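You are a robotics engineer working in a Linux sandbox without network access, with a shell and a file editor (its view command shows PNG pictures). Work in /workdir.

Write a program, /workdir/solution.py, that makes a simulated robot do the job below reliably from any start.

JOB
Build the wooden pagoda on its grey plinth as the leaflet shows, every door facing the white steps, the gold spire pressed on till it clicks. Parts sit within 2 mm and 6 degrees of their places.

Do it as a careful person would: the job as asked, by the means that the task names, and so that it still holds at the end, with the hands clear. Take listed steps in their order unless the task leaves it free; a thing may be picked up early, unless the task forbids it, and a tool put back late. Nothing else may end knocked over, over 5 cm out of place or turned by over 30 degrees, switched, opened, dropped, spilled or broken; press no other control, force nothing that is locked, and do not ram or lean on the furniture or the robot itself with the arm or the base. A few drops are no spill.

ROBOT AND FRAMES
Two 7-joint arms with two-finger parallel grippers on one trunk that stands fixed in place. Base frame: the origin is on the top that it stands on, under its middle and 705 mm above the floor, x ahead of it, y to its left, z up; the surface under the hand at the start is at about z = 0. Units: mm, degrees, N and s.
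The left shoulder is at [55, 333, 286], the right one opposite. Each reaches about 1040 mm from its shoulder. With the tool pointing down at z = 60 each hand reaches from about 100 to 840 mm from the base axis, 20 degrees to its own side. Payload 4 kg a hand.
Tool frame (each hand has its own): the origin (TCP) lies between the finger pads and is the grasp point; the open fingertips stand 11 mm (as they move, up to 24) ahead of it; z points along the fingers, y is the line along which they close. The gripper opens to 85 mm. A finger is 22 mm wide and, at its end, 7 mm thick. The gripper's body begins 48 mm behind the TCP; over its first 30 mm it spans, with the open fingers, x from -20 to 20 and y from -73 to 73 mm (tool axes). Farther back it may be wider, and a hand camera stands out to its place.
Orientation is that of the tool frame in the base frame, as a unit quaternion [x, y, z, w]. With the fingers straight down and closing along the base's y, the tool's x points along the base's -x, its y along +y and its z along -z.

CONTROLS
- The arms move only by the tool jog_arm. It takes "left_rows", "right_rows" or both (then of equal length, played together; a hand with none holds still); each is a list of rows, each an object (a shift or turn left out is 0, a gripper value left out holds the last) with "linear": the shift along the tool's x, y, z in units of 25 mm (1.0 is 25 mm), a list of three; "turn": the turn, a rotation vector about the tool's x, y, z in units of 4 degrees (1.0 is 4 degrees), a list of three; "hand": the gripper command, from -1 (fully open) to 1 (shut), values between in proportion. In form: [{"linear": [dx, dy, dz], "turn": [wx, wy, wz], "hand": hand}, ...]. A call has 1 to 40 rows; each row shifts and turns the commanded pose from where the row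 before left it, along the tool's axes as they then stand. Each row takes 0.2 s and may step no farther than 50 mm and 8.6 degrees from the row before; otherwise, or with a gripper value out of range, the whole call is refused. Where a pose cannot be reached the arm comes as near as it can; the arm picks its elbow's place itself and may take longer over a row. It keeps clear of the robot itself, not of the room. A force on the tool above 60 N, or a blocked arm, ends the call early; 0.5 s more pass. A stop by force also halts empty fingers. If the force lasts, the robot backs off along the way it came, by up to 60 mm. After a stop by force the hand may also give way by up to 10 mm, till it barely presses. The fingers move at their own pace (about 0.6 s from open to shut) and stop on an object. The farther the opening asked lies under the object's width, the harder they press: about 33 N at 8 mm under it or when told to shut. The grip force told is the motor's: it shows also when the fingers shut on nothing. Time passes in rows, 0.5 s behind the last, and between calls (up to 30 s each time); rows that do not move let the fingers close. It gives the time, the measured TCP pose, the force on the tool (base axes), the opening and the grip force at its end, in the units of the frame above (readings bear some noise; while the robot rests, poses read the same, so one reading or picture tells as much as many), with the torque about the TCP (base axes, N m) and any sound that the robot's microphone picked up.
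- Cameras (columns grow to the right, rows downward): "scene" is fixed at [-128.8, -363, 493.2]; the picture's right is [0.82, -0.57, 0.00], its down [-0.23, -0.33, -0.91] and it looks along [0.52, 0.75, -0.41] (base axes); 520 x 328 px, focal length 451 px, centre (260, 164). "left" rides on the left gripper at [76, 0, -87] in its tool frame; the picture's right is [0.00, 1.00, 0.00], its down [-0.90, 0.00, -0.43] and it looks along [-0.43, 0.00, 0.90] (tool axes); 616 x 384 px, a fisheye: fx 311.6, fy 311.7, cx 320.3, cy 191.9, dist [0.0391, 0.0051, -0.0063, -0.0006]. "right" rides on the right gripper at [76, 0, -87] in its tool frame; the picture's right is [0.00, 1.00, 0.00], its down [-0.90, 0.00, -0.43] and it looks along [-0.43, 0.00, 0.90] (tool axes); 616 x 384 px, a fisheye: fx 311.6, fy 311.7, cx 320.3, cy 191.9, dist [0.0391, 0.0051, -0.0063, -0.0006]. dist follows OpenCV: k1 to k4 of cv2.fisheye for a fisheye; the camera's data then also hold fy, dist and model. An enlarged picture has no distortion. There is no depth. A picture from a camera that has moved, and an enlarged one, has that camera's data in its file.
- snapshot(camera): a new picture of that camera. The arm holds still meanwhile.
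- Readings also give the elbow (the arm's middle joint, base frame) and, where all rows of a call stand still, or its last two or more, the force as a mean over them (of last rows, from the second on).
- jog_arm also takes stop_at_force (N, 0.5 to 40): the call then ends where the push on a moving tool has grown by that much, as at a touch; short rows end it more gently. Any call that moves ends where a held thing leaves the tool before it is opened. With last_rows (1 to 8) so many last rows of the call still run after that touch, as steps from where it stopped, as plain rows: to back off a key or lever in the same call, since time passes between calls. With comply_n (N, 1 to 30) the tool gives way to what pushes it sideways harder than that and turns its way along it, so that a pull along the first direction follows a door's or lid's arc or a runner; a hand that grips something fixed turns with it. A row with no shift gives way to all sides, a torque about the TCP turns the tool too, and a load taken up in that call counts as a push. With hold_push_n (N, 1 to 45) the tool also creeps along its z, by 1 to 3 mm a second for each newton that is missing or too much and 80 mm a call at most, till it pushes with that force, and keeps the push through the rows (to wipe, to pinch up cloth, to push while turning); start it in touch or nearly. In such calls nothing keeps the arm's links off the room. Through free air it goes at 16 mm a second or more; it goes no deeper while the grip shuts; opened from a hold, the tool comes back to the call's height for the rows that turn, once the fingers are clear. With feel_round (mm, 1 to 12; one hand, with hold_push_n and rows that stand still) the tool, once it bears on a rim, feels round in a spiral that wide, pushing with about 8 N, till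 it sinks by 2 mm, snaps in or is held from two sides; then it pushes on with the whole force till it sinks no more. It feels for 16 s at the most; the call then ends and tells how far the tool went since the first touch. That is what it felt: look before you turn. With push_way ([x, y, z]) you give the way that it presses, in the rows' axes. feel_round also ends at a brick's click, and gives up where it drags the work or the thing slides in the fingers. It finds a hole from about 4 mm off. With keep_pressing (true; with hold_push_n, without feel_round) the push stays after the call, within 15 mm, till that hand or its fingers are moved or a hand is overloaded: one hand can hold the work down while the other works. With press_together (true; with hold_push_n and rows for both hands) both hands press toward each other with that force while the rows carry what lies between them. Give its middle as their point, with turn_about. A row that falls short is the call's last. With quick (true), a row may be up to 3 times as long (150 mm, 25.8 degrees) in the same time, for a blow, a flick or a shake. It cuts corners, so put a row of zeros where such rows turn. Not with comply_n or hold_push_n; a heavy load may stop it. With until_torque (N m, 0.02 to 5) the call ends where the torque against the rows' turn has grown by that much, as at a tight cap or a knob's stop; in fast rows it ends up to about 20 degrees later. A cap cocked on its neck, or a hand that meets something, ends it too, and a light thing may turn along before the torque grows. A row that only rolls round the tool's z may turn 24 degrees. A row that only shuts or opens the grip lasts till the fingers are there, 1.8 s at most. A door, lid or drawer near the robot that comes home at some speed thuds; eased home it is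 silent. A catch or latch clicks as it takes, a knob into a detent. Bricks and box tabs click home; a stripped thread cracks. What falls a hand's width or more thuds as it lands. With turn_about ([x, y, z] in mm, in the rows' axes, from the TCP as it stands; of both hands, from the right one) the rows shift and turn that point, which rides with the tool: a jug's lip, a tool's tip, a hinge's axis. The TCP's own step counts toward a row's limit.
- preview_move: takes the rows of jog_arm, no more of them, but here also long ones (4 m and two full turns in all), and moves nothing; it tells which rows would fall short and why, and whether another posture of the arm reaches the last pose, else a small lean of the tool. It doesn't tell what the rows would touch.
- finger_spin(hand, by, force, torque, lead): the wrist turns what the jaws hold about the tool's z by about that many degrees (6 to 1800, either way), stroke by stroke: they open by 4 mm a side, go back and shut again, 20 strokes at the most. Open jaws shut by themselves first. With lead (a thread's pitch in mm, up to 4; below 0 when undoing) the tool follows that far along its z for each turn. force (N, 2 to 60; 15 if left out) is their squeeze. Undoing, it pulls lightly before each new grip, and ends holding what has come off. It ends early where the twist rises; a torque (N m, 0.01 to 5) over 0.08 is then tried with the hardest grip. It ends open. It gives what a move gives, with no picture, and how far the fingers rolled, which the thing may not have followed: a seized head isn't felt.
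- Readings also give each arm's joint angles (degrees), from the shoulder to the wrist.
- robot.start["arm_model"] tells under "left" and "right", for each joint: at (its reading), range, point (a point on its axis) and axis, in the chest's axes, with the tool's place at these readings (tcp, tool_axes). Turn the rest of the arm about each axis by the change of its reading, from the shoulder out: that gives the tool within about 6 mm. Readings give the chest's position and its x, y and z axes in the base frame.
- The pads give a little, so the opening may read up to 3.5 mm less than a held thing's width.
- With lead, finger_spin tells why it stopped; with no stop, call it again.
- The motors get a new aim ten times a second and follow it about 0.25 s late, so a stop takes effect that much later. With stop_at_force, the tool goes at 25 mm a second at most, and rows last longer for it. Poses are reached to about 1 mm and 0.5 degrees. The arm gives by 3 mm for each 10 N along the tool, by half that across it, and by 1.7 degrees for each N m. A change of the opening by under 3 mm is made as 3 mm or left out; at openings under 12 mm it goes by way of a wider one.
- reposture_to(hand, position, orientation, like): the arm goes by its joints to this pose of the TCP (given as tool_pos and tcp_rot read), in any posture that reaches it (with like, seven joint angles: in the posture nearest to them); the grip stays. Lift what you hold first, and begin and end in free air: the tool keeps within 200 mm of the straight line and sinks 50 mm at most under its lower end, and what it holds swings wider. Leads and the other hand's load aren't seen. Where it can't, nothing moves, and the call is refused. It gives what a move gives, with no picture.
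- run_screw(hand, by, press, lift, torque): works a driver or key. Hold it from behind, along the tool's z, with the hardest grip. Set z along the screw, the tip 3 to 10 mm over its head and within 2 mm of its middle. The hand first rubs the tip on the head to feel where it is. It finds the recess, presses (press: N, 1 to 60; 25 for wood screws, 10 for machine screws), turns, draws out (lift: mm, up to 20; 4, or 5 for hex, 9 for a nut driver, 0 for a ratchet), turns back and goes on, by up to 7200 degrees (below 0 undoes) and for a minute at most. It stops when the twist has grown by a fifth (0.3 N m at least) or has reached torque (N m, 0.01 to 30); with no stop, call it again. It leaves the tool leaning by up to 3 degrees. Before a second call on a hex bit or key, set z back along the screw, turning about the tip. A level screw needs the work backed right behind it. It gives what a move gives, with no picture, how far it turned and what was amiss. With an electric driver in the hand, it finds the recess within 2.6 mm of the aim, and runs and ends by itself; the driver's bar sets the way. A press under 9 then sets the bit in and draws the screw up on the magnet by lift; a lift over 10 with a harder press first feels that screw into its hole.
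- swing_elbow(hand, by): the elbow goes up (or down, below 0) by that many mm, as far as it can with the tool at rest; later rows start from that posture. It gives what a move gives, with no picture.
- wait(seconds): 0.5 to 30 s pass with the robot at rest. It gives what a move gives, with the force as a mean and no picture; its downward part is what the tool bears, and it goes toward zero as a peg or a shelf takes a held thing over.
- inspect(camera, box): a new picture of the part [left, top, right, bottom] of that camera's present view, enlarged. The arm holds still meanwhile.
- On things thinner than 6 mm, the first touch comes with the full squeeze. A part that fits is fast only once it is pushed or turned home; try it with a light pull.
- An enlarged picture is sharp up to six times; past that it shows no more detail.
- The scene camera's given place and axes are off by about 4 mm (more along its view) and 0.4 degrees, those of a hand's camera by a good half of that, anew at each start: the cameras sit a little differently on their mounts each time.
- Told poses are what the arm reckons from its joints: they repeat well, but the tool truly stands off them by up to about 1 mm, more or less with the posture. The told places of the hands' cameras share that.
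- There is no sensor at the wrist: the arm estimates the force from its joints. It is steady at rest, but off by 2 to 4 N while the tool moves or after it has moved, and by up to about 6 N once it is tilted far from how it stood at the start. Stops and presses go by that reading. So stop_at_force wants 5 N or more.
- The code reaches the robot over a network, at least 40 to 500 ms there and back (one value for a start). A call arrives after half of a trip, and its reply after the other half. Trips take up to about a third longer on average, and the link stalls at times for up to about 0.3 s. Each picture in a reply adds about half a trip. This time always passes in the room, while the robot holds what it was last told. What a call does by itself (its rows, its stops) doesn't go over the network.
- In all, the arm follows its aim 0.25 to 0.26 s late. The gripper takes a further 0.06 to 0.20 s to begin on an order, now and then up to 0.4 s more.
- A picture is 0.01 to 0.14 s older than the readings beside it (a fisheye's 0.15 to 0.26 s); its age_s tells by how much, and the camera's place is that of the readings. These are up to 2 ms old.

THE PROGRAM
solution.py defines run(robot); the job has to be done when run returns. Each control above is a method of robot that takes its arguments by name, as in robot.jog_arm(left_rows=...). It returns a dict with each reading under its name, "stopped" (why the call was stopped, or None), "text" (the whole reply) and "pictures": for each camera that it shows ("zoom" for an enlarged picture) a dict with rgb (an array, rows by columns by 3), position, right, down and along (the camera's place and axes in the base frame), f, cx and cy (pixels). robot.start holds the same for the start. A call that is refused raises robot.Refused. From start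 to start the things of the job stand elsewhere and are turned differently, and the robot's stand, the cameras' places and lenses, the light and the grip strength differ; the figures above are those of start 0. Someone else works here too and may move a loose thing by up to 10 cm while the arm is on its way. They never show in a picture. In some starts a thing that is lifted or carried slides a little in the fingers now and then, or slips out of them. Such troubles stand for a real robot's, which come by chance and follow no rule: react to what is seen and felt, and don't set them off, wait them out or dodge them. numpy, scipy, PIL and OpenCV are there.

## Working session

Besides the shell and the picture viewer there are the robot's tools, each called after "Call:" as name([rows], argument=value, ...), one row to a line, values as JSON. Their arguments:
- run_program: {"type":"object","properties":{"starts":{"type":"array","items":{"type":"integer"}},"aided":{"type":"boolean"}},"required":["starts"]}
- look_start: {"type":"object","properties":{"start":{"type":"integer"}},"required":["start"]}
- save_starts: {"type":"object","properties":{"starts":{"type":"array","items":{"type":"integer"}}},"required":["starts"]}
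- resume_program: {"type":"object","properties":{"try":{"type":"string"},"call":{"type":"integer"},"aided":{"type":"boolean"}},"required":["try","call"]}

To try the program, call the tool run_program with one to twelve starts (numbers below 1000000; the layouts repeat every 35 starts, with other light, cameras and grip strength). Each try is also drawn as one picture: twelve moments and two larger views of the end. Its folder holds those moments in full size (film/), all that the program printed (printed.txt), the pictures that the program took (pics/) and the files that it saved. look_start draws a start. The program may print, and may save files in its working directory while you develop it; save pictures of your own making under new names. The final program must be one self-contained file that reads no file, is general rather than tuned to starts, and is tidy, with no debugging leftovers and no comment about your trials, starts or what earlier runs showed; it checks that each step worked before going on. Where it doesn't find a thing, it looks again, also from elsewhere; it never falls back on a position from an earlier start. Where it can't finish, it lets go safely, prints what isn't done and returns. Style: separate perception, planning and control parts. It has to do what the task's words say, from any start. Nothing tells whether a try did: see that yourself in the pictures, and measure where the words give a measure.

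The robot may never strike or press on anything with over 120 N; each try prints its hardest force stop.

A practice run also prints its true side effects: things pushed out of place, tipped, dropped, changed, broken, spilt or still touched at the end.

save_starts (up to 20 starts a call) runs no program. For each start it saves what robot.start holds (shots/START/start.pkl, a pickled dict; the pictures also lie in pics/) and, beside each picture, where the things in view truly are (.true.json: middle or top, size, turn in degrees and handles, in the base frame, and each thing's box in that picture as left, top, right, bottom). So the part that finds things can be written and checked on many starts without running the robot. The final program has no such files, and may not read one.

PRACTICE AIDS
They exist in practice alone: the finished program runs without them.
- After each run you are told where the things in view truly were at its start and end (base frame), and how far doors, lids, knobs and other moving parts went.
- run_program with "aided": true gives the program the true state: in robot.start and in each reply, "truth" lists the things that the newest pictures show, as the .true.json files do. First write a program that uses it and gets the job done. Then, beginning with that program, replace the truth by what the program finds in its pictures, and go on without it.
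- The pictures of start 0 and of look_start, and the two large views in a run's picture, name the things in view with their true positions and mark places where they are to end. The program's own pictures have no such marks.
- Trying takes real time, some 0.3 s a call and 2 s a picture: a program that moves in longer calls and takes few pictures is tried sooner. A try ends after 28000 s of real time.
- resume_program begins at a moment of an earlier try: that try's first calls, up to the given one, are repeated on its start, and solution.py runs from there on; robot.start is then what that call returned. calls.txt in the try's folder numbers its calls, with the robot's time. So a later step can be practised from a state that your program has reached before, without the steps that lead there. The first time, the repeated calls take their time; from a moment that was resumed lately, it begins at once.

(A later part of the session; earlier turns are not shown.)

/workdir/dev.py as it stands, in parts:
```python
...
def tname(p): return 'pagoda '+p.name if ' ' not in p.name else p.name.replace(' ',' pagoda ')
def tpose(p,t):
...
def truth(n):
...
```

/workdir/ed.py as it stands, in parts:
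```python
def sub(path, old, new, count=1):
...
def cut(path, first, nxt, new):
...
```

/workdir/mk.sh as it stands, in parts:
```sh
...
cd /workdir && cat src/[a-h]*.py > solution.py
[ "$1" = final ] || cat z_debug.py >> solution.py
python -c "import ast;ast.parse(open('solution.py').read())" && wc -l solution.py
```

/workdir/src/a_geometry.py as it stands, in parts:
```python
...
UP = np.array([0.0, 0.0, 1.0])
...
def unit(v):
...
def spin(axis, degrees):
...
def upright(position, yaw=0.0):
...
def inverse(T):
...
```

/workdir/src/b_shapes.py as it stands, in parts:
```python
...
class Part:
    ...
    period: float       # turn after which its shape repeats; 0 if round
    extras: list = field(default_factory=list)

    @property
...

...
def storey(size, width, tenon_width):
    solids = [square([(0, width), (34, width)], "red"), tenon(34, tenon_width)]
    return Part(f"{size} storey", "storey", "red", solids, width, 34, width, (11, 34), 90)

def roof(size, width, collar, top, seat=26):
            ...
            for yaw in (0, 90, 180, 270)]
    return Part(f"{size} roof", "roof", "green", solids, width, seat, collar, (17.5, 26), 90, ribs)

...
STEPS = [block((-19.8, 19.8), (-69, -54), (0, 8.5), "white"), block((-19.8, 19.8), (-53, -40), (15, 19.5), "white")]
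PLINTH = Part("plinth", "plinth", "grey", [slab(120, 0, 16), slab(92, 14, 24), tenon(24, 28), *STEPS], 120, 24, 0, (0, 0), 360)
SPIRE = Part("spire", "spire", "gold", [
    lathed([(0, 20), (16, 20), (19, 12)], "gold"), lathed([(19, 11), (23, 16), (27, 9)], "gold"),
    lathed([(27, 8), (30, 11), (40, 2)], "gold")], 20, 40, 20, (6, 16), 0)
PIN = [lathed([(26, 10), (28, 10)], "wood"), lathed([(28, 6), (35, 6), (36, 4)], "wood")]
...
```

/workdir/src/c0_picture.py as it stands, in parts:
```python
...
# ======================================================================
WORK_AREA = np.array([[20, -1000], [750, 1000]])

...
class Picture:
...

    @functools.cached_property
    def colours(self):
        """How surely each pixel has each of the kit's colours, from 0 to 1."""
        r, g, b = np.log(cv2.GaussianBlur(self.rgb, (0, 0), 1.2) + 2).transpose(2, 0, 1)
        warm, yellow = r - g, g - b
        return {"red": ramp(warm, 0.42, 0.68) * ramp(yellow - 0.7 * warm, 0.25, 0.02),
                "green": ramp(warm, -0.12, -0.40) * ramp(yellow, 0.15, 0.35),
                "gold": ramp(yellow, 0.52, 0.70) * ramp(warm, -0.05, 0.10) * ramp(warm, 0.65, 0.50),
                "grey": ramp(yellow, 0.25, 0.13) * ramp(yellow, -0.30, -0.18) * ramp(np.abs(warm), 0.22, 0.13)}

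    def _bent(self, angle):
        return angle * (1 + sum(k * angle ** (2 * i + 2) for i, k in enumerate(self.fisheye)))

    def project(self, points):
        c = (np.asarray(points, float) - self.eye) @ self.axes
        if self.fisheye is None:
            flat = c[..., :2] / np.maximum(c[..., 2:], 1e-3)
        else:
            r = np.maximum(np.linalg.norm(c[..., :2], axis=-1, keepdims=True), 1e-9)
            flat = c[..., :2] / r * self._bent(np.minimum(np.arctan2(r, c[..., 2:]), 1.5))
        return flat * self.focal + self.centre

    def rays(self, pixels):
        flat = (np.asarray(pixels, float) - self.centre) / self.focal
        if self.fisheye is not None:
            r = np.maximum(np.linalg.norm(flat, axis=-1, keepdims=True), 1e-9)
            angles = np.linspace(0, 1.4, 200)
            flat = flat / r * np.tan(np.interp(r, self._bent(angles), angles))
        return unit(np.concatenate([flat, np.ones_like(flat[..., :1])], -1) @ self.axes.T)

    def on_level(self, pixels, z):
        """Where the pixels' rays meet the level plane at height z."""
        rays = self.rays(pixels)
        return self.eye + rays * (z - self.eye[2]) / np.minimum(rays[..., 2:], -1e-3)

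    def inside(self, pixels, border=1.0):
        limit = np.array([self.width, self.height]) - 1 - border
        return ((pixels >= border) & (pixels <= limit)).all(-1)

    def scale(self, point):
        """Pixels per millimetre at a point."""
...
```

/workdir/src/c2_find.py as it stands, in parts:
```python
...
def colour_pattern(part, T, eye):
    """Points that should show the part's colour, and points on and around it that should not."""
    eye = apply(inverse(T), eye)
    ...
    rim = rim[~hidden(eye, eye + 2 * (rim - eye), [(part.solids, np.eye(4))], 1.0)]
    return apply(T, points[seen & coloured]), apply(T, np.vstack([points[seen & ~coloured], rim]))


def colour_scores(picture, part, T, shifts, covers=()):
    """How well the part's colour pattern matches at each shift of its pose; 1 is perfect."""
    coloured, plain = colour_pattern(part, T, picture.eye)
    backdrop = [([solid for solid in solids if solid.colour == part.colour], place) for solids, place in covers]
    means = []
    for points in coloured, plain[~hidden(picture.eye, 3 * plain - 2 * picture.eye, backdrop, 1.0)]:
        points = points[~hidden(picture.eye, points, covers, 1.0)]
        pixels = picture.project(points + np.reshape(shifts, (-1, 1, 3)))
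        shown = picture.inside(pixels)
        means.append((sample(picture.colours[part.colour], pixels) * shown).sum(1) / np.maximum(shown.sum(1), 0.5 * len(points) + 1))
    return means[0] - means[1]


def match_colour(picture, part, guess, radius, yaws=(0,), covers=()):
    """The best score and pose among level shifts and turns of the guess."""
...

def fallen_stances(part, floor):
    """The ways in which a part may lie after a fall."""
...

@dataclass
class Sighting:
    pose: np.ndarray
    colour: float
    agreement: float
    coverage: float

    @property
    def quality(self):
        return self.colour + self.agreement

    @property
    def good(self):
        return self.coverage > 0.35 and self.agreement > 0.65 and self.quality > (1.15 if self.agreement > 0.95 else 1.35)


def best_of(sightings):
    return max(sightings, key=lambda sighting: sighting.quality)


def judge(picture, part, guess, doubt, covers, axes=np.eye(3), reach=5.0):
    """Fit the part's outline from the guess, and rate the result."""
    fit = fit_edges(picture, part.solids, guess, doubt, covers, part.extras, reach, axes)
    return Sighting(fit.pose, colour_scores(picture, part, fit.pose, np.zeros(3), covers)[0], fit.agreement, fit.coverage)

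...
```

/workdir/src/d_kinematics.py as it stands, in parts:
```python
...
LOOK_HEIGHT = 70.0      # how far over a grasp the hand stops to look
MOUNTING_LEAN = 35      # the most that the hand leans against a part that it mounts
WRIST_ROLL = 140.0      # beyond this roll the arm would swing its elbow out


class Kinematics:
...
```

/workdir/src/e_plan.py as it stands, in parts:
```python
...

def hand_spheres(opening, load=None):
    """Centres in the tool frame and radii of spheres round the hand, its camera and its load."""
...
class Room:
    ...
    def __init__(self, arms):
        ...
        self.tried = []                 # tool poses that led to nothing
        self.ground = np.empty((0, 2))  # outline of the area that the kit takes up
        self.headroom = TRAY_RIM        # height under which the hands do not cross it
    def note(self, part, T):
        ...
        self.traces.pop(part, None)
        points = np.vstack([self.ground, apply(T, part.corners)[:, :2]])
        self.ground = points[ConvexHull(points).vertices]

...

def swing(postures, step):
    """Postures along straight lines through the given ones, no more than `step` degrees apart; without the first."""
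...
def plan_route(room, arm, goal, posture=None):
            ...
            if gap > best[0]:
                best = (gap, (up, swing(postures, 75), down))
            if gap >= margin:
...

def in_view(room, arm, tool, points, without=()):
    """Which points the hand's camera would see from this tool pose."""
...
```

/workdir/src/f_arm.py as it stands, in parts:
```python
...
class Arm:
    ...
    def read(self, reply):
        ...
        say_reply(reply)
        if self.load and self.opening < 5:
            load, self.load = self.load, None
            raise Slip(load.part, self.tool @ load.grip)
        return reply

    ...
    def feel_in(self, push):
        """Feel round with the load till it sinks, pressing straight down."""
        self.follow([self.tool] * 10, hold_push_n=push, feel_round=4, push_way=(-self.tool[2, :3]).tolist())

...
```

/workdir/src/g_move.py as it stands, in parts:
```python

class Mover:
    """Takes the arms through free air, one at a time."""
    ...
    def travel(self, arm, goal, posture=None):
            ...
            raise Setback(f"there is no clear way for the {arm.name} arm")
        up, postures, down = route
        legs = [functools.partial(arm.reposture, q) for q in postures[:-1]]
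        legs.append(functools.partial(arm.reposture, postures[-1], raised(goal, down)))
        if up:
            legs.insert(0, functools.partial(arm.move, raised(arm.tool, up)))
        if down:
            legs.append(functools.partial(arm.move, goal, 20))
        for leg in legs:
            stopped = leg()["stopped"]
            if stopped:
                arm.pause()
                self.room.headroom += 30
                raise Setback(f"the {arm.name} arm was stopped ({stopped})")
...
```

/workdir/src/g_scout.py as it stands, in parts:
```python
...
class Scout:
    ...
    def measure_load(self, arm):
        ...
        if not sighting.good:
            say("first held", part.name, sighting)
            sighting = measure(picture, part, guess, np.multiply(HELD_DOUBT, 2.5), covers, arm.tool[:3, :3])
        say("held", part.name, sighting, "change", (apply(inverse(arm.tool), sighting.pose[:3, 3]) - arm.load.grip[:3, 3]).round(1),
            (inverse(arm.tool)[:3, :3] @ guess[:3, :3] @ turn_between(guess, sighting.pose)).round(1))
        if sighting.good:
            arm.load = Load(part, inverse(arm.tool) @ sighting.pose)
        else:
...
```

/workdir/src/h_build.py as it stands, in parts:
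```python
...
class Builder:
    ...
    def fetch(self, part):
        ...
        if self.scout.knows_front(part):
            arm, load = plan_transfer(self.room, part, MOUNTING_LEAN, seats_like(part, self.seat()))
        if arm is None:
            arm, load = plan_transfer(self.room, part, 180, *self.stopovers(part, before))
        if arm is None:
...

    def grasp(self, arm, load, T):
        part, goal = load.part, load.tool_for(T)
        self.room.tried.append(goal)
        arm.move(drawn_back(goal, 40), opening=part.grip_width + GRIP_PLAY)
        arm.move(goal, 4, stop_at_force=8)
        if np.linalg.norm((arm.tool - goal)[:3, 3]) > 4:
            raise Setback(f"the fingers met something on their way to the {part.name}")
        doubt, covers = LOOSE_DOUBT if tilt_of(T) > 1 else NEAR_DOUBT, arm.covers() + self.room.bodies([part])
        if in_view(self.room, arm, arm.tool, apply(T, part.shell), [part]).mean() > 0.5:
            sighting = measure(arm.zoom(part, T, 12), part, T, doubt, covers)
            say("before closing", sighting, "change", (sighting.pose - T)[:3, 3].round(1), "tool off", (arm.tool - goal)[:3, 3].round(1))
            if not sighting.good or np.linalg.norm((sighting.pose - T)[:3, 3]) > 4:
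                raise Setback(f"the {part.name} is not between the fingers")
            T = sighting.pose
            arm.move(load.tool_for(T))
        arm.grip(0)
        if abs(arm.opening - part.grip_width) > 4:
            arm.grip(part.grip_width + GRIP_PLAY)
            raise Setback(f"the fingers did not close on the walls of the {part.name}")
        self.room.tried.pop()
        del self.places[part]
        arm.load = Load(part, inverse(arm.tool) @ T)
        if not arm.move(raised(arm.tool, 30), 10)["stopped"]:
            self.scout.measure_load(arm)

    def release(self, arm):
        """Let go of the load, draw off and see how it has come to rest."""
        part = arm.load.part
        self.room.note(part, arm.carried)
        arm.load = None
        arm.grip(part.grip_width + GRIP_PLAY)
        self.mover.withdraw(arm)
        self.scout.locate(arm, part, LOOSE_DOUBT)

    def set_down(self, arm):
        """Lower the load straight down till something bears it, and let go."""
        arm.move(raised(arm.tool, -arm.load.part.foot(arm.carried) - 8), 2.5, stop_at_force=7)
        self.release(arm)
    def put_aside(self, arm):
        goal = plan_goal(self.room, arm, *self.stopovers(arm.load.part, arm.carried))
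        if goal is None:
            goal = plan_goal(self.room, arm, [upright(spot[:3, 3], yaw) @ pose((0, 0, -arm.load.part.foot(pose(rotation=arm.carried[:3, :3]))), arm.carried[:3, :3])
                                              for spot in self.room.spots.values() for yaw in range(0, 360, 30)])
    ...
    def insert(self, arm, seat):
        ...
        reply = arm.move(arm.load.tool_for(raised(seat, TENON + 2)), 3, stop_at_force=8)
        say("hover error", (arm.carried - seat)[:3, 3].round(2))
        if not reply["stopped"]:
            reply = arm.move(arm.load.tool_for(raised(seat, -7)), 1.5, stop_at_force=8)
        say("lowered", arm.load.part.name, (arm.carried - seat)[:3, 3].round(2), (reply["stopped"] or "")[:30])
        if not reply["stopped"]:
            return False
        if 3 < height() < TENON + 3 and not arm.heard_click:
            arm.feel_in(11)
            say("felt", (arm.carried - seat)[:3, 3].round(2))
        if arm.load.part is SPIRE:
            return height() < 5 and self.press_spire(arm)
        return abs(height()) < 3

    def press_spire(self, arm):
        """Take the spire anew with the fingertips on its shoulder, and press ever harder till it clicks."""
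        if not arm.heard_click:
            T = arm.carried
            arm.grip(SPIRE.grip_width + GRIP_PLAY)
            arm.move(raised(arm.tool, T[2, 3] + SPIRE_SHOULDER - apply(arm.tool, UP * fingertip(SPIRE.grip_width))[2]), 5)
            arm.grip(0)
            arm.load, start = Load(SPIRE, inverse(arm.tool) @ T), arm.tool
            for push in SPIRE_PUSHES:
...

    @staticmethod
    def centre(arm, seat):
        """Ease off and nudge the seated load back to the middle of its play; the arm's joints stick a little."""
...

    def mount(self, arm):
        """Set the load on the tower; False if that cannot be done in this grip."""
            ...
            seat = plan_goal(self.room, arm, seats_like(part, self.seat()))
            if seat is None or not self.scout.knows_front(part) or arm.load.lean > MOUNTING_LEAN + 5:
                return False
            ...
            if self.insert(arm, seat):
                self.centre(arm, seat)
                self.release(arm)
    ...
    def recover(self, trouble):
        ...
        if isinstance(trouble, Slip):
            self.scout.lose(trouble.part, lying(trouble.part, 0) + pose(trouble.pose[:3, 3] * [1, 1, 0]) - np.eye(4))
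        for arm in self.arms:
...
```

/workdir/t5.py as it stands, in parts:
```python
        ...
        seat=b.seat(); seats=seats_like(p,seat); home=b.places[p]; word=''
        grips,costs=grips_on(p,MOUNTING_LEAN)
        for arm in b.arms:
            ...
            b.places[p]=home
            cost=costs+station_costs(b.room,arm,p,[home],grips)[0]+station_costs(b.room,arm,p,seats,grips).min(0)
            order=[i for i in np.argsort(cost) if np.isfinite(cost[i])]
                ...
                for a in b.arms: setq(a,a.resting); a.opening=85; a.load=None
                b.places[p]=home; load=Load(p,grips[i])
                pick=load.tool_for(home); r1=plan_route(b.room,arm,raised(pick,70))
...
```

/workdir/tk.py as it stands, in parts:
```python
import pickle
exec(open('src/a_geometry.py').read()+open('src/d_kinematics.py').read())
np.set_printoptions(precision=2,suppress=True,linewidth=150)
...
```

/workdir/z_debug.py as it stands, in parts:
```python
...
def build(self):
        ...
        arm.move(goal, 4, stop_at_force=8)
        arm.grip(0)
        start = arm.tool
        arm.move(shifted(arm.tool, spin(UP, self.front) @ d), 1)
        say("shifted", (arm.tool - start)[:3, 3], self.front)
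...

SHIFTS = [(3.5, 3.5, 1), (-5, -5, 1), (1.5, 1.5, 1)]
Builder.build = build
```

View /workdir/runs/020_start10/film.png

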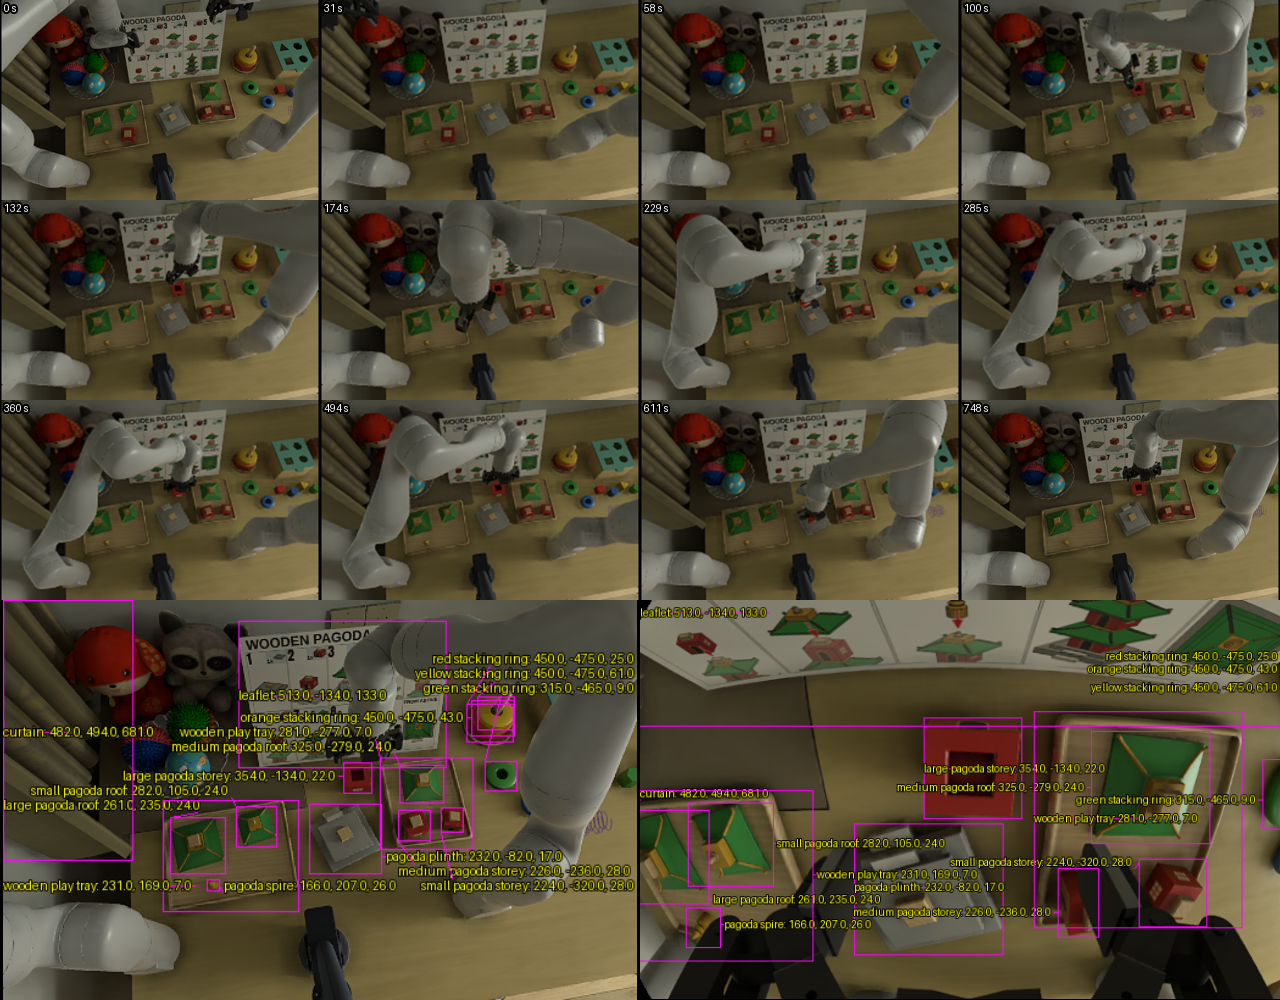

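```bash
cd /workdir && awk '$2>66 && $2<80' runs/020_start10/calls.txt | tr '\n' ';'; echo; python - <<'E'
import sys; sys.path.insert(0,'/workdir')
from dev import *
# what stands near the kit, per layout: nearest non-kit things with x<200 or within 60 mm of the kit's hull
for n in range(35):
    t=truth(n); pts=np.vstack([apply(tpose(p,t[tname(p)]),p.corners)[:,:2] for p in KIT]); H=ConvexHull(pts).equations
    o=[]
    for k,v in t.items():
        if 'pagoda' in k or 'play tray' in k or 'size' not in v: continue
        c=np.array(v['centre']); s=np.array(v['size']); cs=apply(upright(c,v.get('yaw',0) or 0),[(a*s[0]/2,b*s[1]/2,0) for a in (-1,0,1) for b in (-1,0,1)])[:,:2]
        out=(cs@H[:,:2].T+H[:,2]).max(1).min()
        if v['foot_top_z'][1]>5 and (out<75 or (cs[:,0].min()<170 and out<300)): o.append(f"{k[:16]}@{c[:2].astype(int).tolist()} out{out:.0f} h{v['foot_top_z'][1]:.0f}")
    print(n,'; '.join(o))
E
```

```text
34 66.2 s jog_arm;35 66.2 s inspect;36 67.3 s jog_arm;37 69.0 s jog_arm;38 70.2 s jog_arm;39 70.3 s inspect;40 77.3 s reposture_to;41 78.4 s wait;42 79.6 s jog_arm;
0 
1 teal fish ball@[478, 284] out67 h99; clear scalloped @[531, 308] out50 h30
2 red stacking rin@[450, 125] out70 h34; ring stacker@[450, 125] out63 h143; green stacking r@[315, 135] out65 h18
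3 green stacking r@[365, -15] out49 h18; red stacking rin@[500, -25] out71 h34; ring stacker@[500, -25] out65 h143
4 green stacking r@[365, 85] out64 h18
5 green stacking r@[365, 35] out60 h18; ring stacker@[500, 25] out75 h143
6 teal fish ball@[478, 284] out55 h99; clear scalloped @[531, 308] out40 h30; yellow stacking @[500, -425] out73 h70
7 teal fish ball@[478, 284] out40 h99; leaflet@[554, -134] out35 h265; clear scalloped @[531, 308] out21 h30
8 teal fish ball@[478, 284] out44 h99; clear scalloped @[531, 308] out29 h30
9 green stacking r@[365, 35] out56 h18; red stacking rin@[500, 25] out71 h34; ring stacker@[500, 25] out64 h143; leaflet@[557, 322] out37 h265
10 leaflet@[513, -134] out42 h265; teal fish ball@[428, 234] out62 h99
11 teal fish ball@[478, 284] out50 h99; leaflet@[543, -129] out54 h265; clear scalloped @[531, 308] out33 h30
12 teal fish ball@[478, 284] out63 h99; leaflet@[578, -67] out49 h265; clear scalloped @[531, 308] out42 h30
13 teal fish ball@[478, 284] out51 h99; clear scalloped @[531, 308] out36 h30
14 green stacking r@[365, 35] out63 h18; ring stacker@[500, 25] out73 h143
15 green stacking r@[365, 85] out62 h18; red stacking rin@[500, 75] out72 h34; ring stacker@[500, 75] out65 h143
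16 green stacking r@[365, 35] out73 h18
17 teal fish ball@[478, 284] out61 h99; leaflet@[573, -127] out53 h265; clear scalloped @[531, 308] out41 h30
18 
19 teal fish ball@[478, 284] out51 h99; clear scalloped @[531, 308] out38 h30
20 green stacking r@[365, 35] out58 h18; red stacking rin@[500, 25] out72 h34; ring stacker@[500, 25] out65 h143
21 green stacking r@[365, 85] out53 h18
22 leaflet@[537, 426] out69 h265; ring stacker@[450, 125] out72 h143; green stacking r@[315, 135] out66 h18
23 teal fish ball@[478, 284] out57 h99; clear scalloped @[531, 308] out43 h30
24 teal fish ball@[478, 584] out64 h99; green stacking r@[365, -115] out64 h18
25 teal fish ball@[478, 284] out48 h99; clear scalloped @[531, 308] out30 h30
26 teal fish ball@[478, 284] out57 h99; clear scalloped @[531, 308] out39 h30
27 teal fish ball@[478, 284] out55 h99; clear scalloped @[531, 308] out35 h30
28 yellow stacking @[500, 25] out73 h70; orange stacking @[500, 25] out67 h52; green stacking r@[365, 35] out49 h18; red stacking rin@[500, 25] out60 h34; ring stacker@[500, 25] out54 h143
29 red stacking rin@[450, -25] out71 h34; ring stacker@[450, -25] out65 h143; green stacking r@[315, -15] out49 h18; teal fish ball@[428, 684] out62 h99
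30 green stacking r@[315, 135] out68 h18
31 teal fish ball@[428, 234] out58 h99; clear scalloped @[481, 258] out45 h30
32 teal fish ball@[478, 284] out48 h99; clear scalloped @[531, 308] out33 h30
33 green stacking r@[365, 85] out73 h18
34 orange stacking @[500, 125] out70 h52; green stacking r@[365, 135] out47 h18
```

```bash
cd /workdir && python - <<'E'
from ed import *
# ---- shapes
sub('src/b_shapes.py','''    extras: list = field(default_factory=list)
''','''    rests: tuple        # tilts at which it lies still on a level surface
    extras: list = field(default_factory=list)
''')
sub('src/b_shapes.py','width, 34, width, (11, 34), 90)','width, 34, width, (11, 34), 90, (0, 90, 180))')
sub('src/b_shapes.py','(17.5, 26), 90, ribs)','(17.5, 26), 90, (0, 145), ribs)')
sub('src/b_shapes.py','120, 24, 0, (0, 0), 360)','120, 24, 0, (0, 0), 360, (0,))')
sub('src/b_shapes.py','20, 40, 20, (6, 16), 0)','20, 40, 20, (6, 16), 0, (0, 90))')
sub('src/c0_picture.py','[[20, -1000], [750, 1000]]','[[-150, -1000], [750, 1000]]')
# ---- colour score
sub('src/c2_find.py','''"""Points that should show the part's colour, and points on and around it that should not."""''','''"""Points that should show the part's colour, and points on it and round it that should not."""''')
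sub('src/c2_find.py','return apply(T, points[seen & coloured]), apply(T, np.vstack([points[seen & ~coloured], rim]))','return [apply(T, group) for group in (points[seen & coloured], points[seen & ~coloured], rim)]')
cut('src/c2_find.py','def colour_scores','def match_colour','''def colour_scores(picture, part, T, shifts, covers=()):
    """How well the part's colour pattern matches at each shift of its pose; 1 is perfect."""
    coloured, plain, rim = colour_pattern(part, T, picture.eye)
    backdrop = [([solid for solid in solids if solid.colour == part.colour], place) for solids, place in covers]
    means = []
    for points in coloured, plain, rim[~hidden(picture.eye, 3 * rim - 2 * picture.eye, backdrop, 1.0)]:
        points = points[~hidden(picture.eye, points, covers, 1.0)]
        pixels = picture.project(points + np.reshape(shifts, (-1, 1, 3)))
        shown = picture.inside(pixels)
        means.append((sample(picture.colours[part.colour], pixels) * shown).sum(1) / np.maximum(shown.sum(1), len(points) / 2 + 8))
    return means[0] - np.maximum(means[1] - 0.15, means[2])


''')
sub('src/c2_find.py','''def fallen_stances(part''','''def settled(part, T):
    """The pose into which the part tips, over its lowest corner, when it is let go."""
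    turn = min((tilt_of(T) - rest for rest in part.rests), key=abs)
    corner = part.corners[apply(T, part.corners)[:, 2].argmin()]
    return nudged(T, corner, np.array([0, 0, 0, *turn * unit(np.cross(T[:3, 2], UP))]))


def fallen_stances(part''')
# ---- planning
sub('src/d_kinematics.py','MOUNTING_LEAN = 35      # the most that the hand leans against a part that it mounts\n','')
sub('src/d_kinematics.py','''would swing its elbow out
''','''would swing its elbow out
MOUNTING_LEAN = {"storey": 35, "roof": 35, "spire": 14}     # the most that the hand leans against what it mounts
''')
cut('src/e_plan.py','@dataclass\nclass Load','def hand_spheres','''@dataclass
class Load:
    """A part in the fingers: its pose in the tool frame, and the width between the pads."""
    part: Part
    grip: np.ndarray
    width: float

    @property
    def lean(self):
        return 180 - tilt_of(self.grip)

    def tool_for(self, T):
        return T @ inverse(self.grip)


@dataclass
class Grips:
    """Ways to hold a part: its poses in the tool frame, their costs, and the width between the pads."""
    poses: np.ndarray
    costs: np.ndarray
    width: float


''')
sub('src/e_plan.py','''        points = np.vstack([self.ground, apply(T, part.corners)[:, :2]])
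''','''        corners = apply(T, part.corners)[:, :2]
        points = np.vstack([self.ground, corners, corners * (0, 1) + (self.arms[0].base[0], 0)])
''')
sub('src/e_plan.py','# outline of the area that the kit takes up','# outline of the area from the robot out to the kit')
sub('src/e_plan.py','best = (gap, (up, swing(postures, 75), down))','best = (gap, (up, postures, down))')
cut('src/e_plan.py','@functools.cache\ndef grips_on','def in_view','''@functools.cache
def wall_grips(part, steepest):
    """Ways to hold a part between two walls, with the hand leant by up to so many degrees."""
    low, high = part.grip_span
    leans = [lean for lean in (*range(0, 36, 7), *range(42, 181, 6)) if lean <= steepest]
    poses, costs = [], []
    for yaw, lean in itertools.product(range(0, 360, part.period or 30), {*leans, *(-lean for lean in leans)}):
        axes = tool_axes(yaw, lean)
        if abs(lean) <= MOUNTING_LEAN[part.kind]:
            depth = min((high - low) / 2, 11)
            bearing = low - depth * axes[2, 2] + 9 * abs(axes[2, 0])
        else:
            bearing, depth = (19, 6) if part.kind == "storey" else (9, 0.5)
        poses.append(inverse(pose(UP * bearing - axes[:, 2] * (fingertip(part.grip_width) - depth), axes)))
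        costs.append(min(abs(lean), 42) / (5 if part.kind == "storey" else 3))
    return Grips(np.array(poses), np.array(costs), part.grip_width)


@functools.cache
def eave_grips(part, depth=18):
    """Ways to pinch a roof by an eave, between its underside and its slope."""
    width = 4 + 12 * depth / ((part.width - part.grip_width) / 2 - 1)
    point = (0, depth - part.width / 2 - fingertip(width), width / 2)
    tools = [upright((0, 0, 0), yaw) @ pose(point, spin((1, 0, 0), -90) @ spin(UP, roll))
             for yaw in range(0, 360, 90) for roll in (0, 180)]
    return Grips(np.linalg.inv(tools), np.zeros(len(tools)), width - 1.5)


def mounting_grips(part):
    return wall_grips(part, MOUNTING_LEAN[part.kind])


def righting_grips(part, T):
    """The grips with which a part in this pose can be set more upright."""
    if part.kind != "roof":
        return wall_grips(part, 180)
    return eave_grips(part) if tilt_of(T) > 60 else mounting_grips(part)


def seats_like(part, T):
    """All poses that count as the same place for the part."""
    return [T] if part.kind == "storey" else [T @ upright((0, 0, 0), yaw) for yaw in range(0, 360, part.period or 30)]


def station_costs(room, arm, part, poses, grips):
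    """The cost (poses, grips) of taking or leaving the part in each pose with each grip."""
    tools = np.array(poses)[:, None] @ np.linalg.inv(grips.poses)
    tips = np.vstack([pad.corners for pad in pads(grips.width)])
    lowest = (tools[..., 2, :3] @ tips.T).min(-1) + tools[..., 2, 3] - np.array([[part.foot(T)] for T in poses])
    lean = np.degrees(np.arccos(np.clip(-tools[..., 2, 2], -1, 1)))
    usable = (lowest > 0.5) & (lean < 62) & np.isfinite(grips.costs)
    usable &= (np.abs(tools[..., 2, 1]) < 0.45) | (part.kind == "roof")
    cost = np.where(usable, lean / 25 + 12 * np.abs(tools[..., 2, 1]), np.inf)
    if usable.any():
        cost[usable] += (room.strain(arm, tools[usable], grips.width + GRIP_PLAY, without=[part])
                         + room.strain(arm, raised(tools[usable], LOOK_HEIGHT), OPEN, without=[part]))
    return cost


def transfer_costs(room, arm, part, grips, poses, goals, extra):
    """The cost (poses, grips) of taking the part from each pose to the best goal; the goals cost `extra`."""
    taking = station_costs(room, arm, part, poses, grips) + grips.costs
    grips = Grips(grips.poses, taking.min(0), grips.width)
    return taking + (station_costs(room, arm, part, goals, grips) + np.reshape(extra, (-1, 1))).min(0)


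def plan_transfer(room, part, grips, goals, extra=0.0):
    """The arm and load with which the part goes most easily to one of the goals; or (None, None)."""
    best = (np.inf, None, None)
    for arm in room.arms if len(goals) else []:
        cost = transfer_costs(room, arm, part, grips, [room.places[part]], goals, extra)[0]
        best = min(best, (cost.min(), arm, Load(part, grips.poses[cost.argmin()], grips.width)), key=lambda plan: plan[0])
    return best[1:]


def plan_goal(room, arm, goals, extra=0.0):
    """The goal at which the arm can leave its load most easily; or None."""
    if len(goals):
        grips = Grips(arm.load.grip[None], np.zeros(1), arm.load.width)
        cost = station_costs(room, arm, arm.load.part, goals, grips)[:, 0] + extra
        if np.isfinite(cost.min()):
            return goals[cost.argmin()]
    return None


def free_spots(room, part, near):
    """Level places that have room for the part, with the widths of what stood there; the nearest first."""
    spots = []
    for owner, spot in room.spots.items():
        gaps = [np.linalg.norm((T - spot)[:2, 3]) - 0.6 * (other.width + part.width)
                for other, T in room.places.items() if other is not part]
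        if owner.width >= part.width and min(gaps, default=1) > (-12 if owner is part else 0):
            spots.append((spot, owner.width))
    return sorted(spots, key=lambda spot: np.linalg.norm((spot[0] - near)[:2, 3]))


def righting_stages(part, now):
    """The stances in which a part may be let go, stage by stage from upright back to its present one."""
    tips = [(0,)]
    if tilt_of(now) > 60:
        tips = {"storey": [(0, 20)], "roof": [(35, 50)], "spire": tips}[part.kind]
    if tilt_of(now) > 135 and part.kind == "storey":
        tips.append((90, 105))
    stages = [[lying(part, tip, roll, 0) for tip in stage for roll in (range(0, 360, 90) if tip else [0])] for stage in tips]
    return [*stages, [raised(now, -part.foot(now))]]


def plan_stopovers(room, part, now, seats):
    """Poses in which the part can be left for a new grip, and the costs of going on from them to a seat."""
    spots = free_spots(room, part, now)[:4]
    stopovers, costs = [], []
    goals, extra = seats, 0.0
    for stances in righting_stages(part, now) if spots else []:
        poses, own = [], []
        for (spot, width), yaw, T in itertools.product(spots, range(0, 360, 30), stances):
            poses.append(spot @ upright((0, 0, 0), yaw) @ shifted(T, apply(settled(part, T), part.middle) * (-1, -1, 0)))
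            overhangs = part.period and yaw % 90 and width < 1.3 * part.width
            tumble = abs(tilt_of(T) - tilt_of(settled(part, T)))
            own.append(np.linalg.norm((spot - now)[:2, 3]) / 100 + (8 if overhangs else 0) + tumble / 6)
        rests = [settled(part, T) for T in poses]
        grips = righting_grips(part, rests[0]) if stopovers else mounting_grips(part)
        onward = np.min([transfer_costs(room, arm, part, grips, rests, goals, extra).min(1) for arm in room.arms], 0)
        goals, extra = poses, own + np.minimum(onward, np.min(extra) + 60) + 10
        stopovers, costs = stopovers + goals, [*costs, *extra]
    return stopovers, np.array(costs)


''')
sub('src/e_plan.py','''def swing(postures''','''def thinned(tools, step):
    """As few of the closely set tool poses as keep the steps between them short; without the first."""
    kept = [tools[0]]
    for before, T in zip(tools, tools[1:]):
        if len(line(kept[-1], T, step)) > 1:
            kept.append(before)
    return [*kept[1:], tools[-1]]


def swing(postures''')
# ---- arm and mover
sub('src/f_arm.py','''        if self.load and self.opening < 5:
            load, self.load = self.load, None
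            raise Slip(load.part, self.tool @ load.grip)
''','''        if self.load and self.opening < 3:
            load, self.load = self.load, None
            raise Slip(load.part, self.tool @ load.grip)
        if self.load and "left the tool" in str(reply["stopped"]):
            self.pause()
            raise Setback(f"the {self.load.part.name} shifted in the fingers")
''')
sub('src/f_arm.py','feel_round=4','feel_round=3')
cut('src/g_move.py','        up, postures, down = route','        for leg in legs:','''        up, postures, down = route
        if arm.load:
            tools = [arm.kinematics.forward(q)[1] for q in (postures[0], swing(postures, 0.25))]
            legs = [functools.partial(arm.follow, [*thinned(np.vstack(tools), CARRYING_STEP)[:-1], raised(goal, down)])]
        else:
            *stops, last = swing(postures, 75)
            legs = [*(functools.partial(arm.reposture, q) for q in stops), functools.partial(arm.reposture, last, raised(goal, down))]
        if up:
            legs.insert(0, functools.partial(arm.move, raised(arm.tool, up)))
        if down:
            legs.append(functools.partial(arm.move, goal, 20))
''')
sub('src/g_move.py','class Mover:','''CARRYING_STEP = 15.0    # mm a row: slow enough that a part which slips out is not flung


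class Mover:''')
sub('src/g_move.py','''        self.room.tried.pop()
''','''        self.room.tried.pop()
        if arm.load:
            say("carried", (arm.tool - goal)[:3, 3].round(1), (arm.joints - arm.kinematics.solve(goal)[0]).round())
''')
# ---- scout
cut('src/g_scout.py','''            say("first held"''','''        say("held"''','''            say("first held", part.name, sighting)
            picture = arm.zoom(part, guess, 40)
            sighting = best_of(measure(picture, part, raised(guess, -drop), np.multiply(HELD_DOUBT, 2.5), covers, arm.tool[:3, :3])
                               for drop in (0, 12, 24))
''')
sub('src/g_scout.py','arm.load = Load(part, inverse(arm.tool) @ sighting.pose)','arm.load.grip = inverse(arm.tool) @ sighting.pose')
# ---- builder
sub('src/h_build.py','plan_transfer(self.room, part, MOUNTING_LEAN, seats_like','plan_transfer(self.room, part, mounting_grips(part), seats_like')
sub('src/h_build.py','plan_transfer(self.room, part, 180, *self','plan_transfer(self.room, part, righting_grips(part, before), *self')
cut('src/h_build.py','    def grasp(self','    def set_down','''    def grasp(self, arm, load, T):
        part, goal = load.part, load.tool_for(T)
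        self.room.tried.append(goal)
        arm.move(drawn_back(goal, 40), opening=load.width + GRIP_PLAY)
        arm.move(goal, 4, stop_at_force=8)
        if np.linalg.norm((arm.tool - goal)[:3, 3]) > 4:
            raise Setback(f"the fingers met something on their way to the {part.name}")
        doubt, covers = LOOSE_DOUBT if tilt_of(T) > 1 else NEAR_DOUBT, arm.covers() + self.room.bodies([part])
        if in_view(self.room, arm, arm.tool, apply(T, part.shell), [part]).mean() > 0.5:
            sighting = measure(arm.zoom(part, T, 12), part, T, doubt, covers)
            say("before closing", sighting, "change", (sighting.pose - T)[:3, 3].round(1), "tool off", (arm.tool - goal)[:3, 3].round(1))
            if not sighting.good or np.linalg.norm((sighting.pose - T)[:3, 3]) > 4:
                raise Setback(f"the {part.name} is not between the fingers")
            T = sighting.pose
            arm.move(load.tool_for(T))
        arm.grip(0)
        if abs(arm.opening - load.width) > 4:
            arm.grip(load.width + GRIP_PLAY)
            raise Setback(f"the fingers did not close squarely on the {part.name}")
        del self.places[part]
        arm.load = Load(part, inverse(arm.tool) @ T, load.width)
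        self.room.tried.pop()
        arm.move(raised(arm.tool, 30), 10)
        if not self.scout.measure_load(arm):
            self.room.tried.append(goal)
            self.set_down(arm)

    def release(self, arm):
        """Let go of the load, draw off and see how it has come to rest."""
        part, width = arm.load.part, arm.load.width
        self.room.note(part, settled(part, arm.carried))
        arm.load = None
        arm.grip(width + GRIP_PLAY)
        self.mover.withdraw(arm)
        self.scout.locate(arm, part, LOOSE_DOUBT)

''')
cut('src/h_build.py','''        if goal is None:
            goal = plan_goal(self.room, arm, [upright(spot''','''        if goal is None:
            raise Setback(f"there is no place''','')
cut('src/h_build.py','        say("hover error"','    def press_spire','''        say("hover error", (arm.carried - seat)[:3, 3].round(2))
        if not reply["stopped"]:
            arm.move(arm.load.tool_for(raised(seat, -7)), 1.5, stop_at_force=8)
        say("lowered", arm.load.part.name, (arm.carried - seat)[:3, 3].round(2))
        if 3 < height() < TENON + 3 and not arm.heard_click:
            arm.feel_in(10)
            say("felt", (arm.carried - seat)[:3, 3].round(2))
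        if abs(height()) > 2.5:
            self.scout.measure_load(arm)
        if arm.load.part is SPIRE:
            return -3 < height() < 5 and self.press_spire(arm)
        return abs(height()) < 3

''')
sub('src/h_build.py','arm.load, start = Load(SPIRE, inverse(arm.tool) @ T), arm.tool','arm.load, start = Load(SPIRE, inverse(arm.tool) @ T, SPIRE.grip_width), arm.tool')
sub('src/h_build.py','''            T = arm.carried
            arm.grip(SPIRE''','''            T, arm.load = arm.carried, None
            self.room.note(SPIRE, T)
            arm.grip(SPIRE''')
sub('src/h_build.py','''            arm.grip(0)
            arm.load, start''','''            arm.grip(0)
            del self.places[SPIRE]
            arm.load, start''')
cut('src/h_build.py','    @staticmethod\n    def centre','    def mount','''    def ease_off(self, arm, seat):
        """Leave the seated parts in opposite corners of their play by turns, so that the play does not add up."""
        corner = 0 if arm.load.part is SPIRE else 1.3 * (-1) ** len(self.tower)
        shift = spin(UP, self.front) @ (corner, corner, arm.carried[2, 3] - seat[2, 3] + 1)
        arm.move(arm.load.tool_for(shifted(seat, shift)))
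        say("eased", (arm.carried - seat)[:3, 3].round(1), shift.round(1))

''')
sub('src/h_build.py','self.centre(arm, seat)','self.ease_off(arm, seat)')
sub('src/h_build.py','arm.load.lean > MOUNTING_LEAN + 5','arm.load.lean > MOUNTING_LEAN[part.kind] + 5')
sub('src/h_build.py','''lying(trouble.part, 0) + pose(trouble.pose[:3, 3] * [1, 1, 0]) - np.eye(4))''','''upright(trouble.pose[:3, 3] * (1, 1, 0)))''')
sub('z_debug.py','SHIFTS = [(3.5, 3.5, 1), (-5, -5, 1), (1.5, 1.5, 1)]','SHIFTS = []')
sub('t5.py',"grips,costs=grips_on(p,MOUNTING_LEAN)","G=mounting_grips(p); grips,costs=G.poses,G.costs")
sub('t5.py',"[home],grips)","[home],G)"); sub('t5.py',"seats,grips)","seats,G)"); sub('t5.py',"Load(p,grips[i])","Load(p,grips[i],G.width)")
E
./mk.sh; python t5.py 0 2 29 30
cat > t13.py <<'E'
# offline: can fallen parts be righted?
exec(open('t5.py').read().split("if __name__")[0])
rng=np.random.default_rng(int(sys.argv[1])); stat=collections.Counter()
for trial in range(int(sys.argv[2])):
    n=rng.integers(35); b=builder(n); k=rng.integers(7); p=LEAFLET_ORDER[k]
    for q in LEAFLET_ORDER[:k]: b.places[q]=b.seat(); b.tower.append(q)
    home=b.places.pop(p); tip=rng.choice(p.rests[1:])
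    while True:
        u=rng.uniform(); xy=home[:2,3]*(1-u)+u*b.seat()[:2,3]+rng.normal(size=2)*45
        T=upright([*xy,0],rng.uniform(0,360))@lying(p,tip,90*rng.integers(4) if p.period else 0,floor=3)
        pts=apply(T,p.shell)
        if min(s.distance(apply(inverse(X),pts)).min() for S,X in b.room.bodies() for s in S)>2: break
    b.room.note(p,T); seats=seats_like(p,b.seat()); log=[]; t0=time.time(); ok=False
    for a in b.arms: setq(a,a.resting); a.opening=85; a.load=None
    for step in range(5):
        T=b.places[p]
        arm,load=plan_transfer(b.room,p,mounting_grips(p),seats)
        if arm: ok=True; break
        S=b.stopovers(p,T); arm,load=plan_transfer(b.room,p,righting_grips(p,T),*S)
        if arm is None: log.append('NONE'); break
        pick=load.tool_for(T); r1=plan_route(b.room,arm,raised(pick,70))
        arm.load=load; del b.places[p]; arm.opening=load.width; setq(arm,arm.kinematics.solve(raised(pick,30))[0]); goal=plan_goal(b.room,arm,*S); r2=plan_route(b.room,arm,load.tool_for(raised(goal,35)))
        log.append(f"{arm.name[0]}{180-tilt_of(pick):.0f}>{180-tilt_of(load.tool_for(goal)):.0f}:t{tilt_of(goal):.0f}"+('' if r1 else '!1')+('' if r2 else '!2'))
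        arm.load=None; arm.opening=85; setq(arm,arm.resting); b.room.note(p,settled(p,goal))
    stat[p.kind,int(tip),ok]+=1
    print(n,p.name,tip,xy.round(),ok,' '.join(log),round(time.time()-t0),flush=True)
print(sorted(stat.items()))
E
(python t13.py 0 25 > o1.txt &  python t13.py 1 25 > o2.txt; wait); cat o1.txt o2.txt
```

```text
1805 solution.py
0 l4l14r12r12       l1l90             l8l11             l2l35r6r18        l4l17             l1l44             l1l12             3.3
2 l5l14             l5l83             l9l12r13r16       l4l16r16r16       l12l12r12r12      l1l16             l1l13             4.0
29 NONE              l10l15            l8l11r1r14        l6l17r3r16        l7l14r4r9         l1l16             l1l14             3.2
30 l5l11             l5l15             NONE              l5l55r13r16       l9l11             l1l19             l1l9              2.6
29 small storey 180 [193.  67.] True r42>33:t105 r24>46:t20 7
17 small storey 180 [ 192. -215.] True l24>51:t105 l18>52:t20 8
13 spire 90 [175. 207.] True r0>0:t90 r42>48:t0 3
0 medium roof 145 [343. 226.] False NONE 1
23 medium roof 145 [ 429. -143.] True l55>40:t50 2
27 medium storey 90 [ 301. -139.] True r36>54:t0 2
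15 spire 90 [200. 697.] True l0>0:t90 l0>0:t90 l42>48:t0 3
27 spire 90 [265.  72.] True r36>54:t0 1
3 small roof 145 [191. 473.] False NONE 2
14 medium roof 145 [352. 346.] False NONE 1
2 medium storey 90 [143. 395.] False NONE 2
32 spire 90 [184.  40.] True l0>0:t90 r42>48:t0 2
9 medium storey 90 [319. 290.] True r30>40:t20 2
4 medium roof 145 [290. 312.] False NONE 1
4 small roof 145 [369. 658.] False NONE 1
33 small storey 90 [194. 401.] True r36>34:t20 2
14 large storey 180 [243. 569.] False l0>0:t180 l0>0:t180 l0>0:t180 l0>0:t180 l0>0:t180 5
0 large storey 90 [177. 539.] True l30>30:t90 r48>42:t0 1
33 small roof 145 [312. 610.] False NONE 1
24 small storey 180 [239.  41.] True r48>27:t105 r42>28:t20 5
1 medium roof 145 [ 347. -192.] False NONE 1
11 small roof 145 [330.  25.] False NONE 1
8 medium roof 145 [ 502. -256.] True r55>40:t50 1
1 large roof 145 [283. 141.] False NONE 0
17 small storey 180 [ 231. -362.] True l42>33:t105 l36>34:t20 6
[(('roof', 145, False), 9), (('roof', 145, True), 2), (('spire', 90, True), 4), (('storey', 90, False), 1), (('storey', 90, True), 4), (('storey', 180, False), 1), (('storey', 180, True), 4)]
16 medium roof 145 [317. 286.] False NONE 1
17 large roof 145 [238.  80.] False NONE 1
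33 large storey 180 [272. 573.] True l0>0:t180 l24>51:t105 l18>52:t20 3
18 medium storey 90 [158. 378.] False NONE 1
26 small roof 145 [286.  17.] False NONE 1
2 large roof 145 [292. 779.] True l55>40:t50 2
9 medium roof 145 [367. 226.] False NONE 1
1 medium roof 145 [ 355. -283.] False NONE 1
2 small roof 145 [275. 680.] True l55>40:t50 1
26 large roof 145 [354. 137.] False NONE 1
11 spire 90 [160. 286.] True r42>48:t0 1
19 medium storey 90 [ 266. -207.] True l24>46:t20 2
15 small roof 145 [205. 532.] True l55>40:t50 2
3 large storey 90 [190. 484.] True l48>46:t20 1
34 spire 90 [226. 718.] True l0>0:t90 l42>48:t0 2
27 spire 90 [281.  32.] True r18>18:t90 r42>48:t0 2
10 medium roof 145 [ 250. -226.] False NONE 1
21 small roof 145 [257. 552.] False NONE 1
33 large roof 145 [366. 655.] False NONE 1
22 medium storey 90 [133. 404.] True l24>24:t90 l48>22:t20 3
24 small roof 145 [355. 426.] True l55>40:t50 2
10 medium storey 180 [ 196. -239.] True l30>45:t105 r24>46:t20 8
18 medium storey 90 [139. 307.] True l42>28:t20 2
10 small storey 90 [ 200. -214.] True l18>52:t20 2
15 small roof 145 [294. 648.] False NONE 2
[(('roof', 145, False), 10), (('roof', 145, True), 4), (('spire', 90, True), 3), (('storey', 90, False), 1), (('storey', 90, True), 5), (('storey', 180, True), 2)]
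```

```bash
cd /workdir && ls && wc -l src/* solution.py && cat mk.sh lg.sh
```

```text
dev.py
dims.py
ed.py
exp_common.py
k0.py
keep_017.py
lg.sh
lib0.py
m2.py
mk.sh
mont.py
o1.txt
o2.txt
p1.py
p2.py
p3.py
p4.py
p5.py
p6.py
p7.py
p8.py
pics
q1.py
q2.py
q3.py
runs
shots
solution.py
src
src_v1
start0
t1.py
t10.py
t11.py
t12.py
t13.py
t2.py
t3.py
t4.py
t5.py
t6.py
t7.py
t8.py
t9.py
tab.py
tk.py
v
v.png
walls.npy
z_debug.py
    83 src/a_geometry.py
   181 src/b_shapes.py
    72 src/c0_picture.py
    93 src/c1_fit.py
   204 src/c2_find.py
    86 src/d_kinematics.py
   353 src/e_plan.py
   118 src/f_arm.py
    59 src/g_move.py
   193 src/g_scout.py
   282 src/h_build.py
  1805 solution.py
  3529 total
#!/bin/sh
cd /workdir && cat src/[a-h]*.py > solution.py
[ "$1" = final ] || cat z_debug.py >> solution.py
python -c "import ast;ast.parse(open('solution.py').read())" && wc -l solution.py
#!/bin/sh
# compact log
grep -v '^ *$' $1/printed.txt | grep -v -E '^(walls|hover|view)' | sed 's/the force on the tool changed by as much.*/F/; s/stopped in row/row/' | cut -c1-${2:-170}
```

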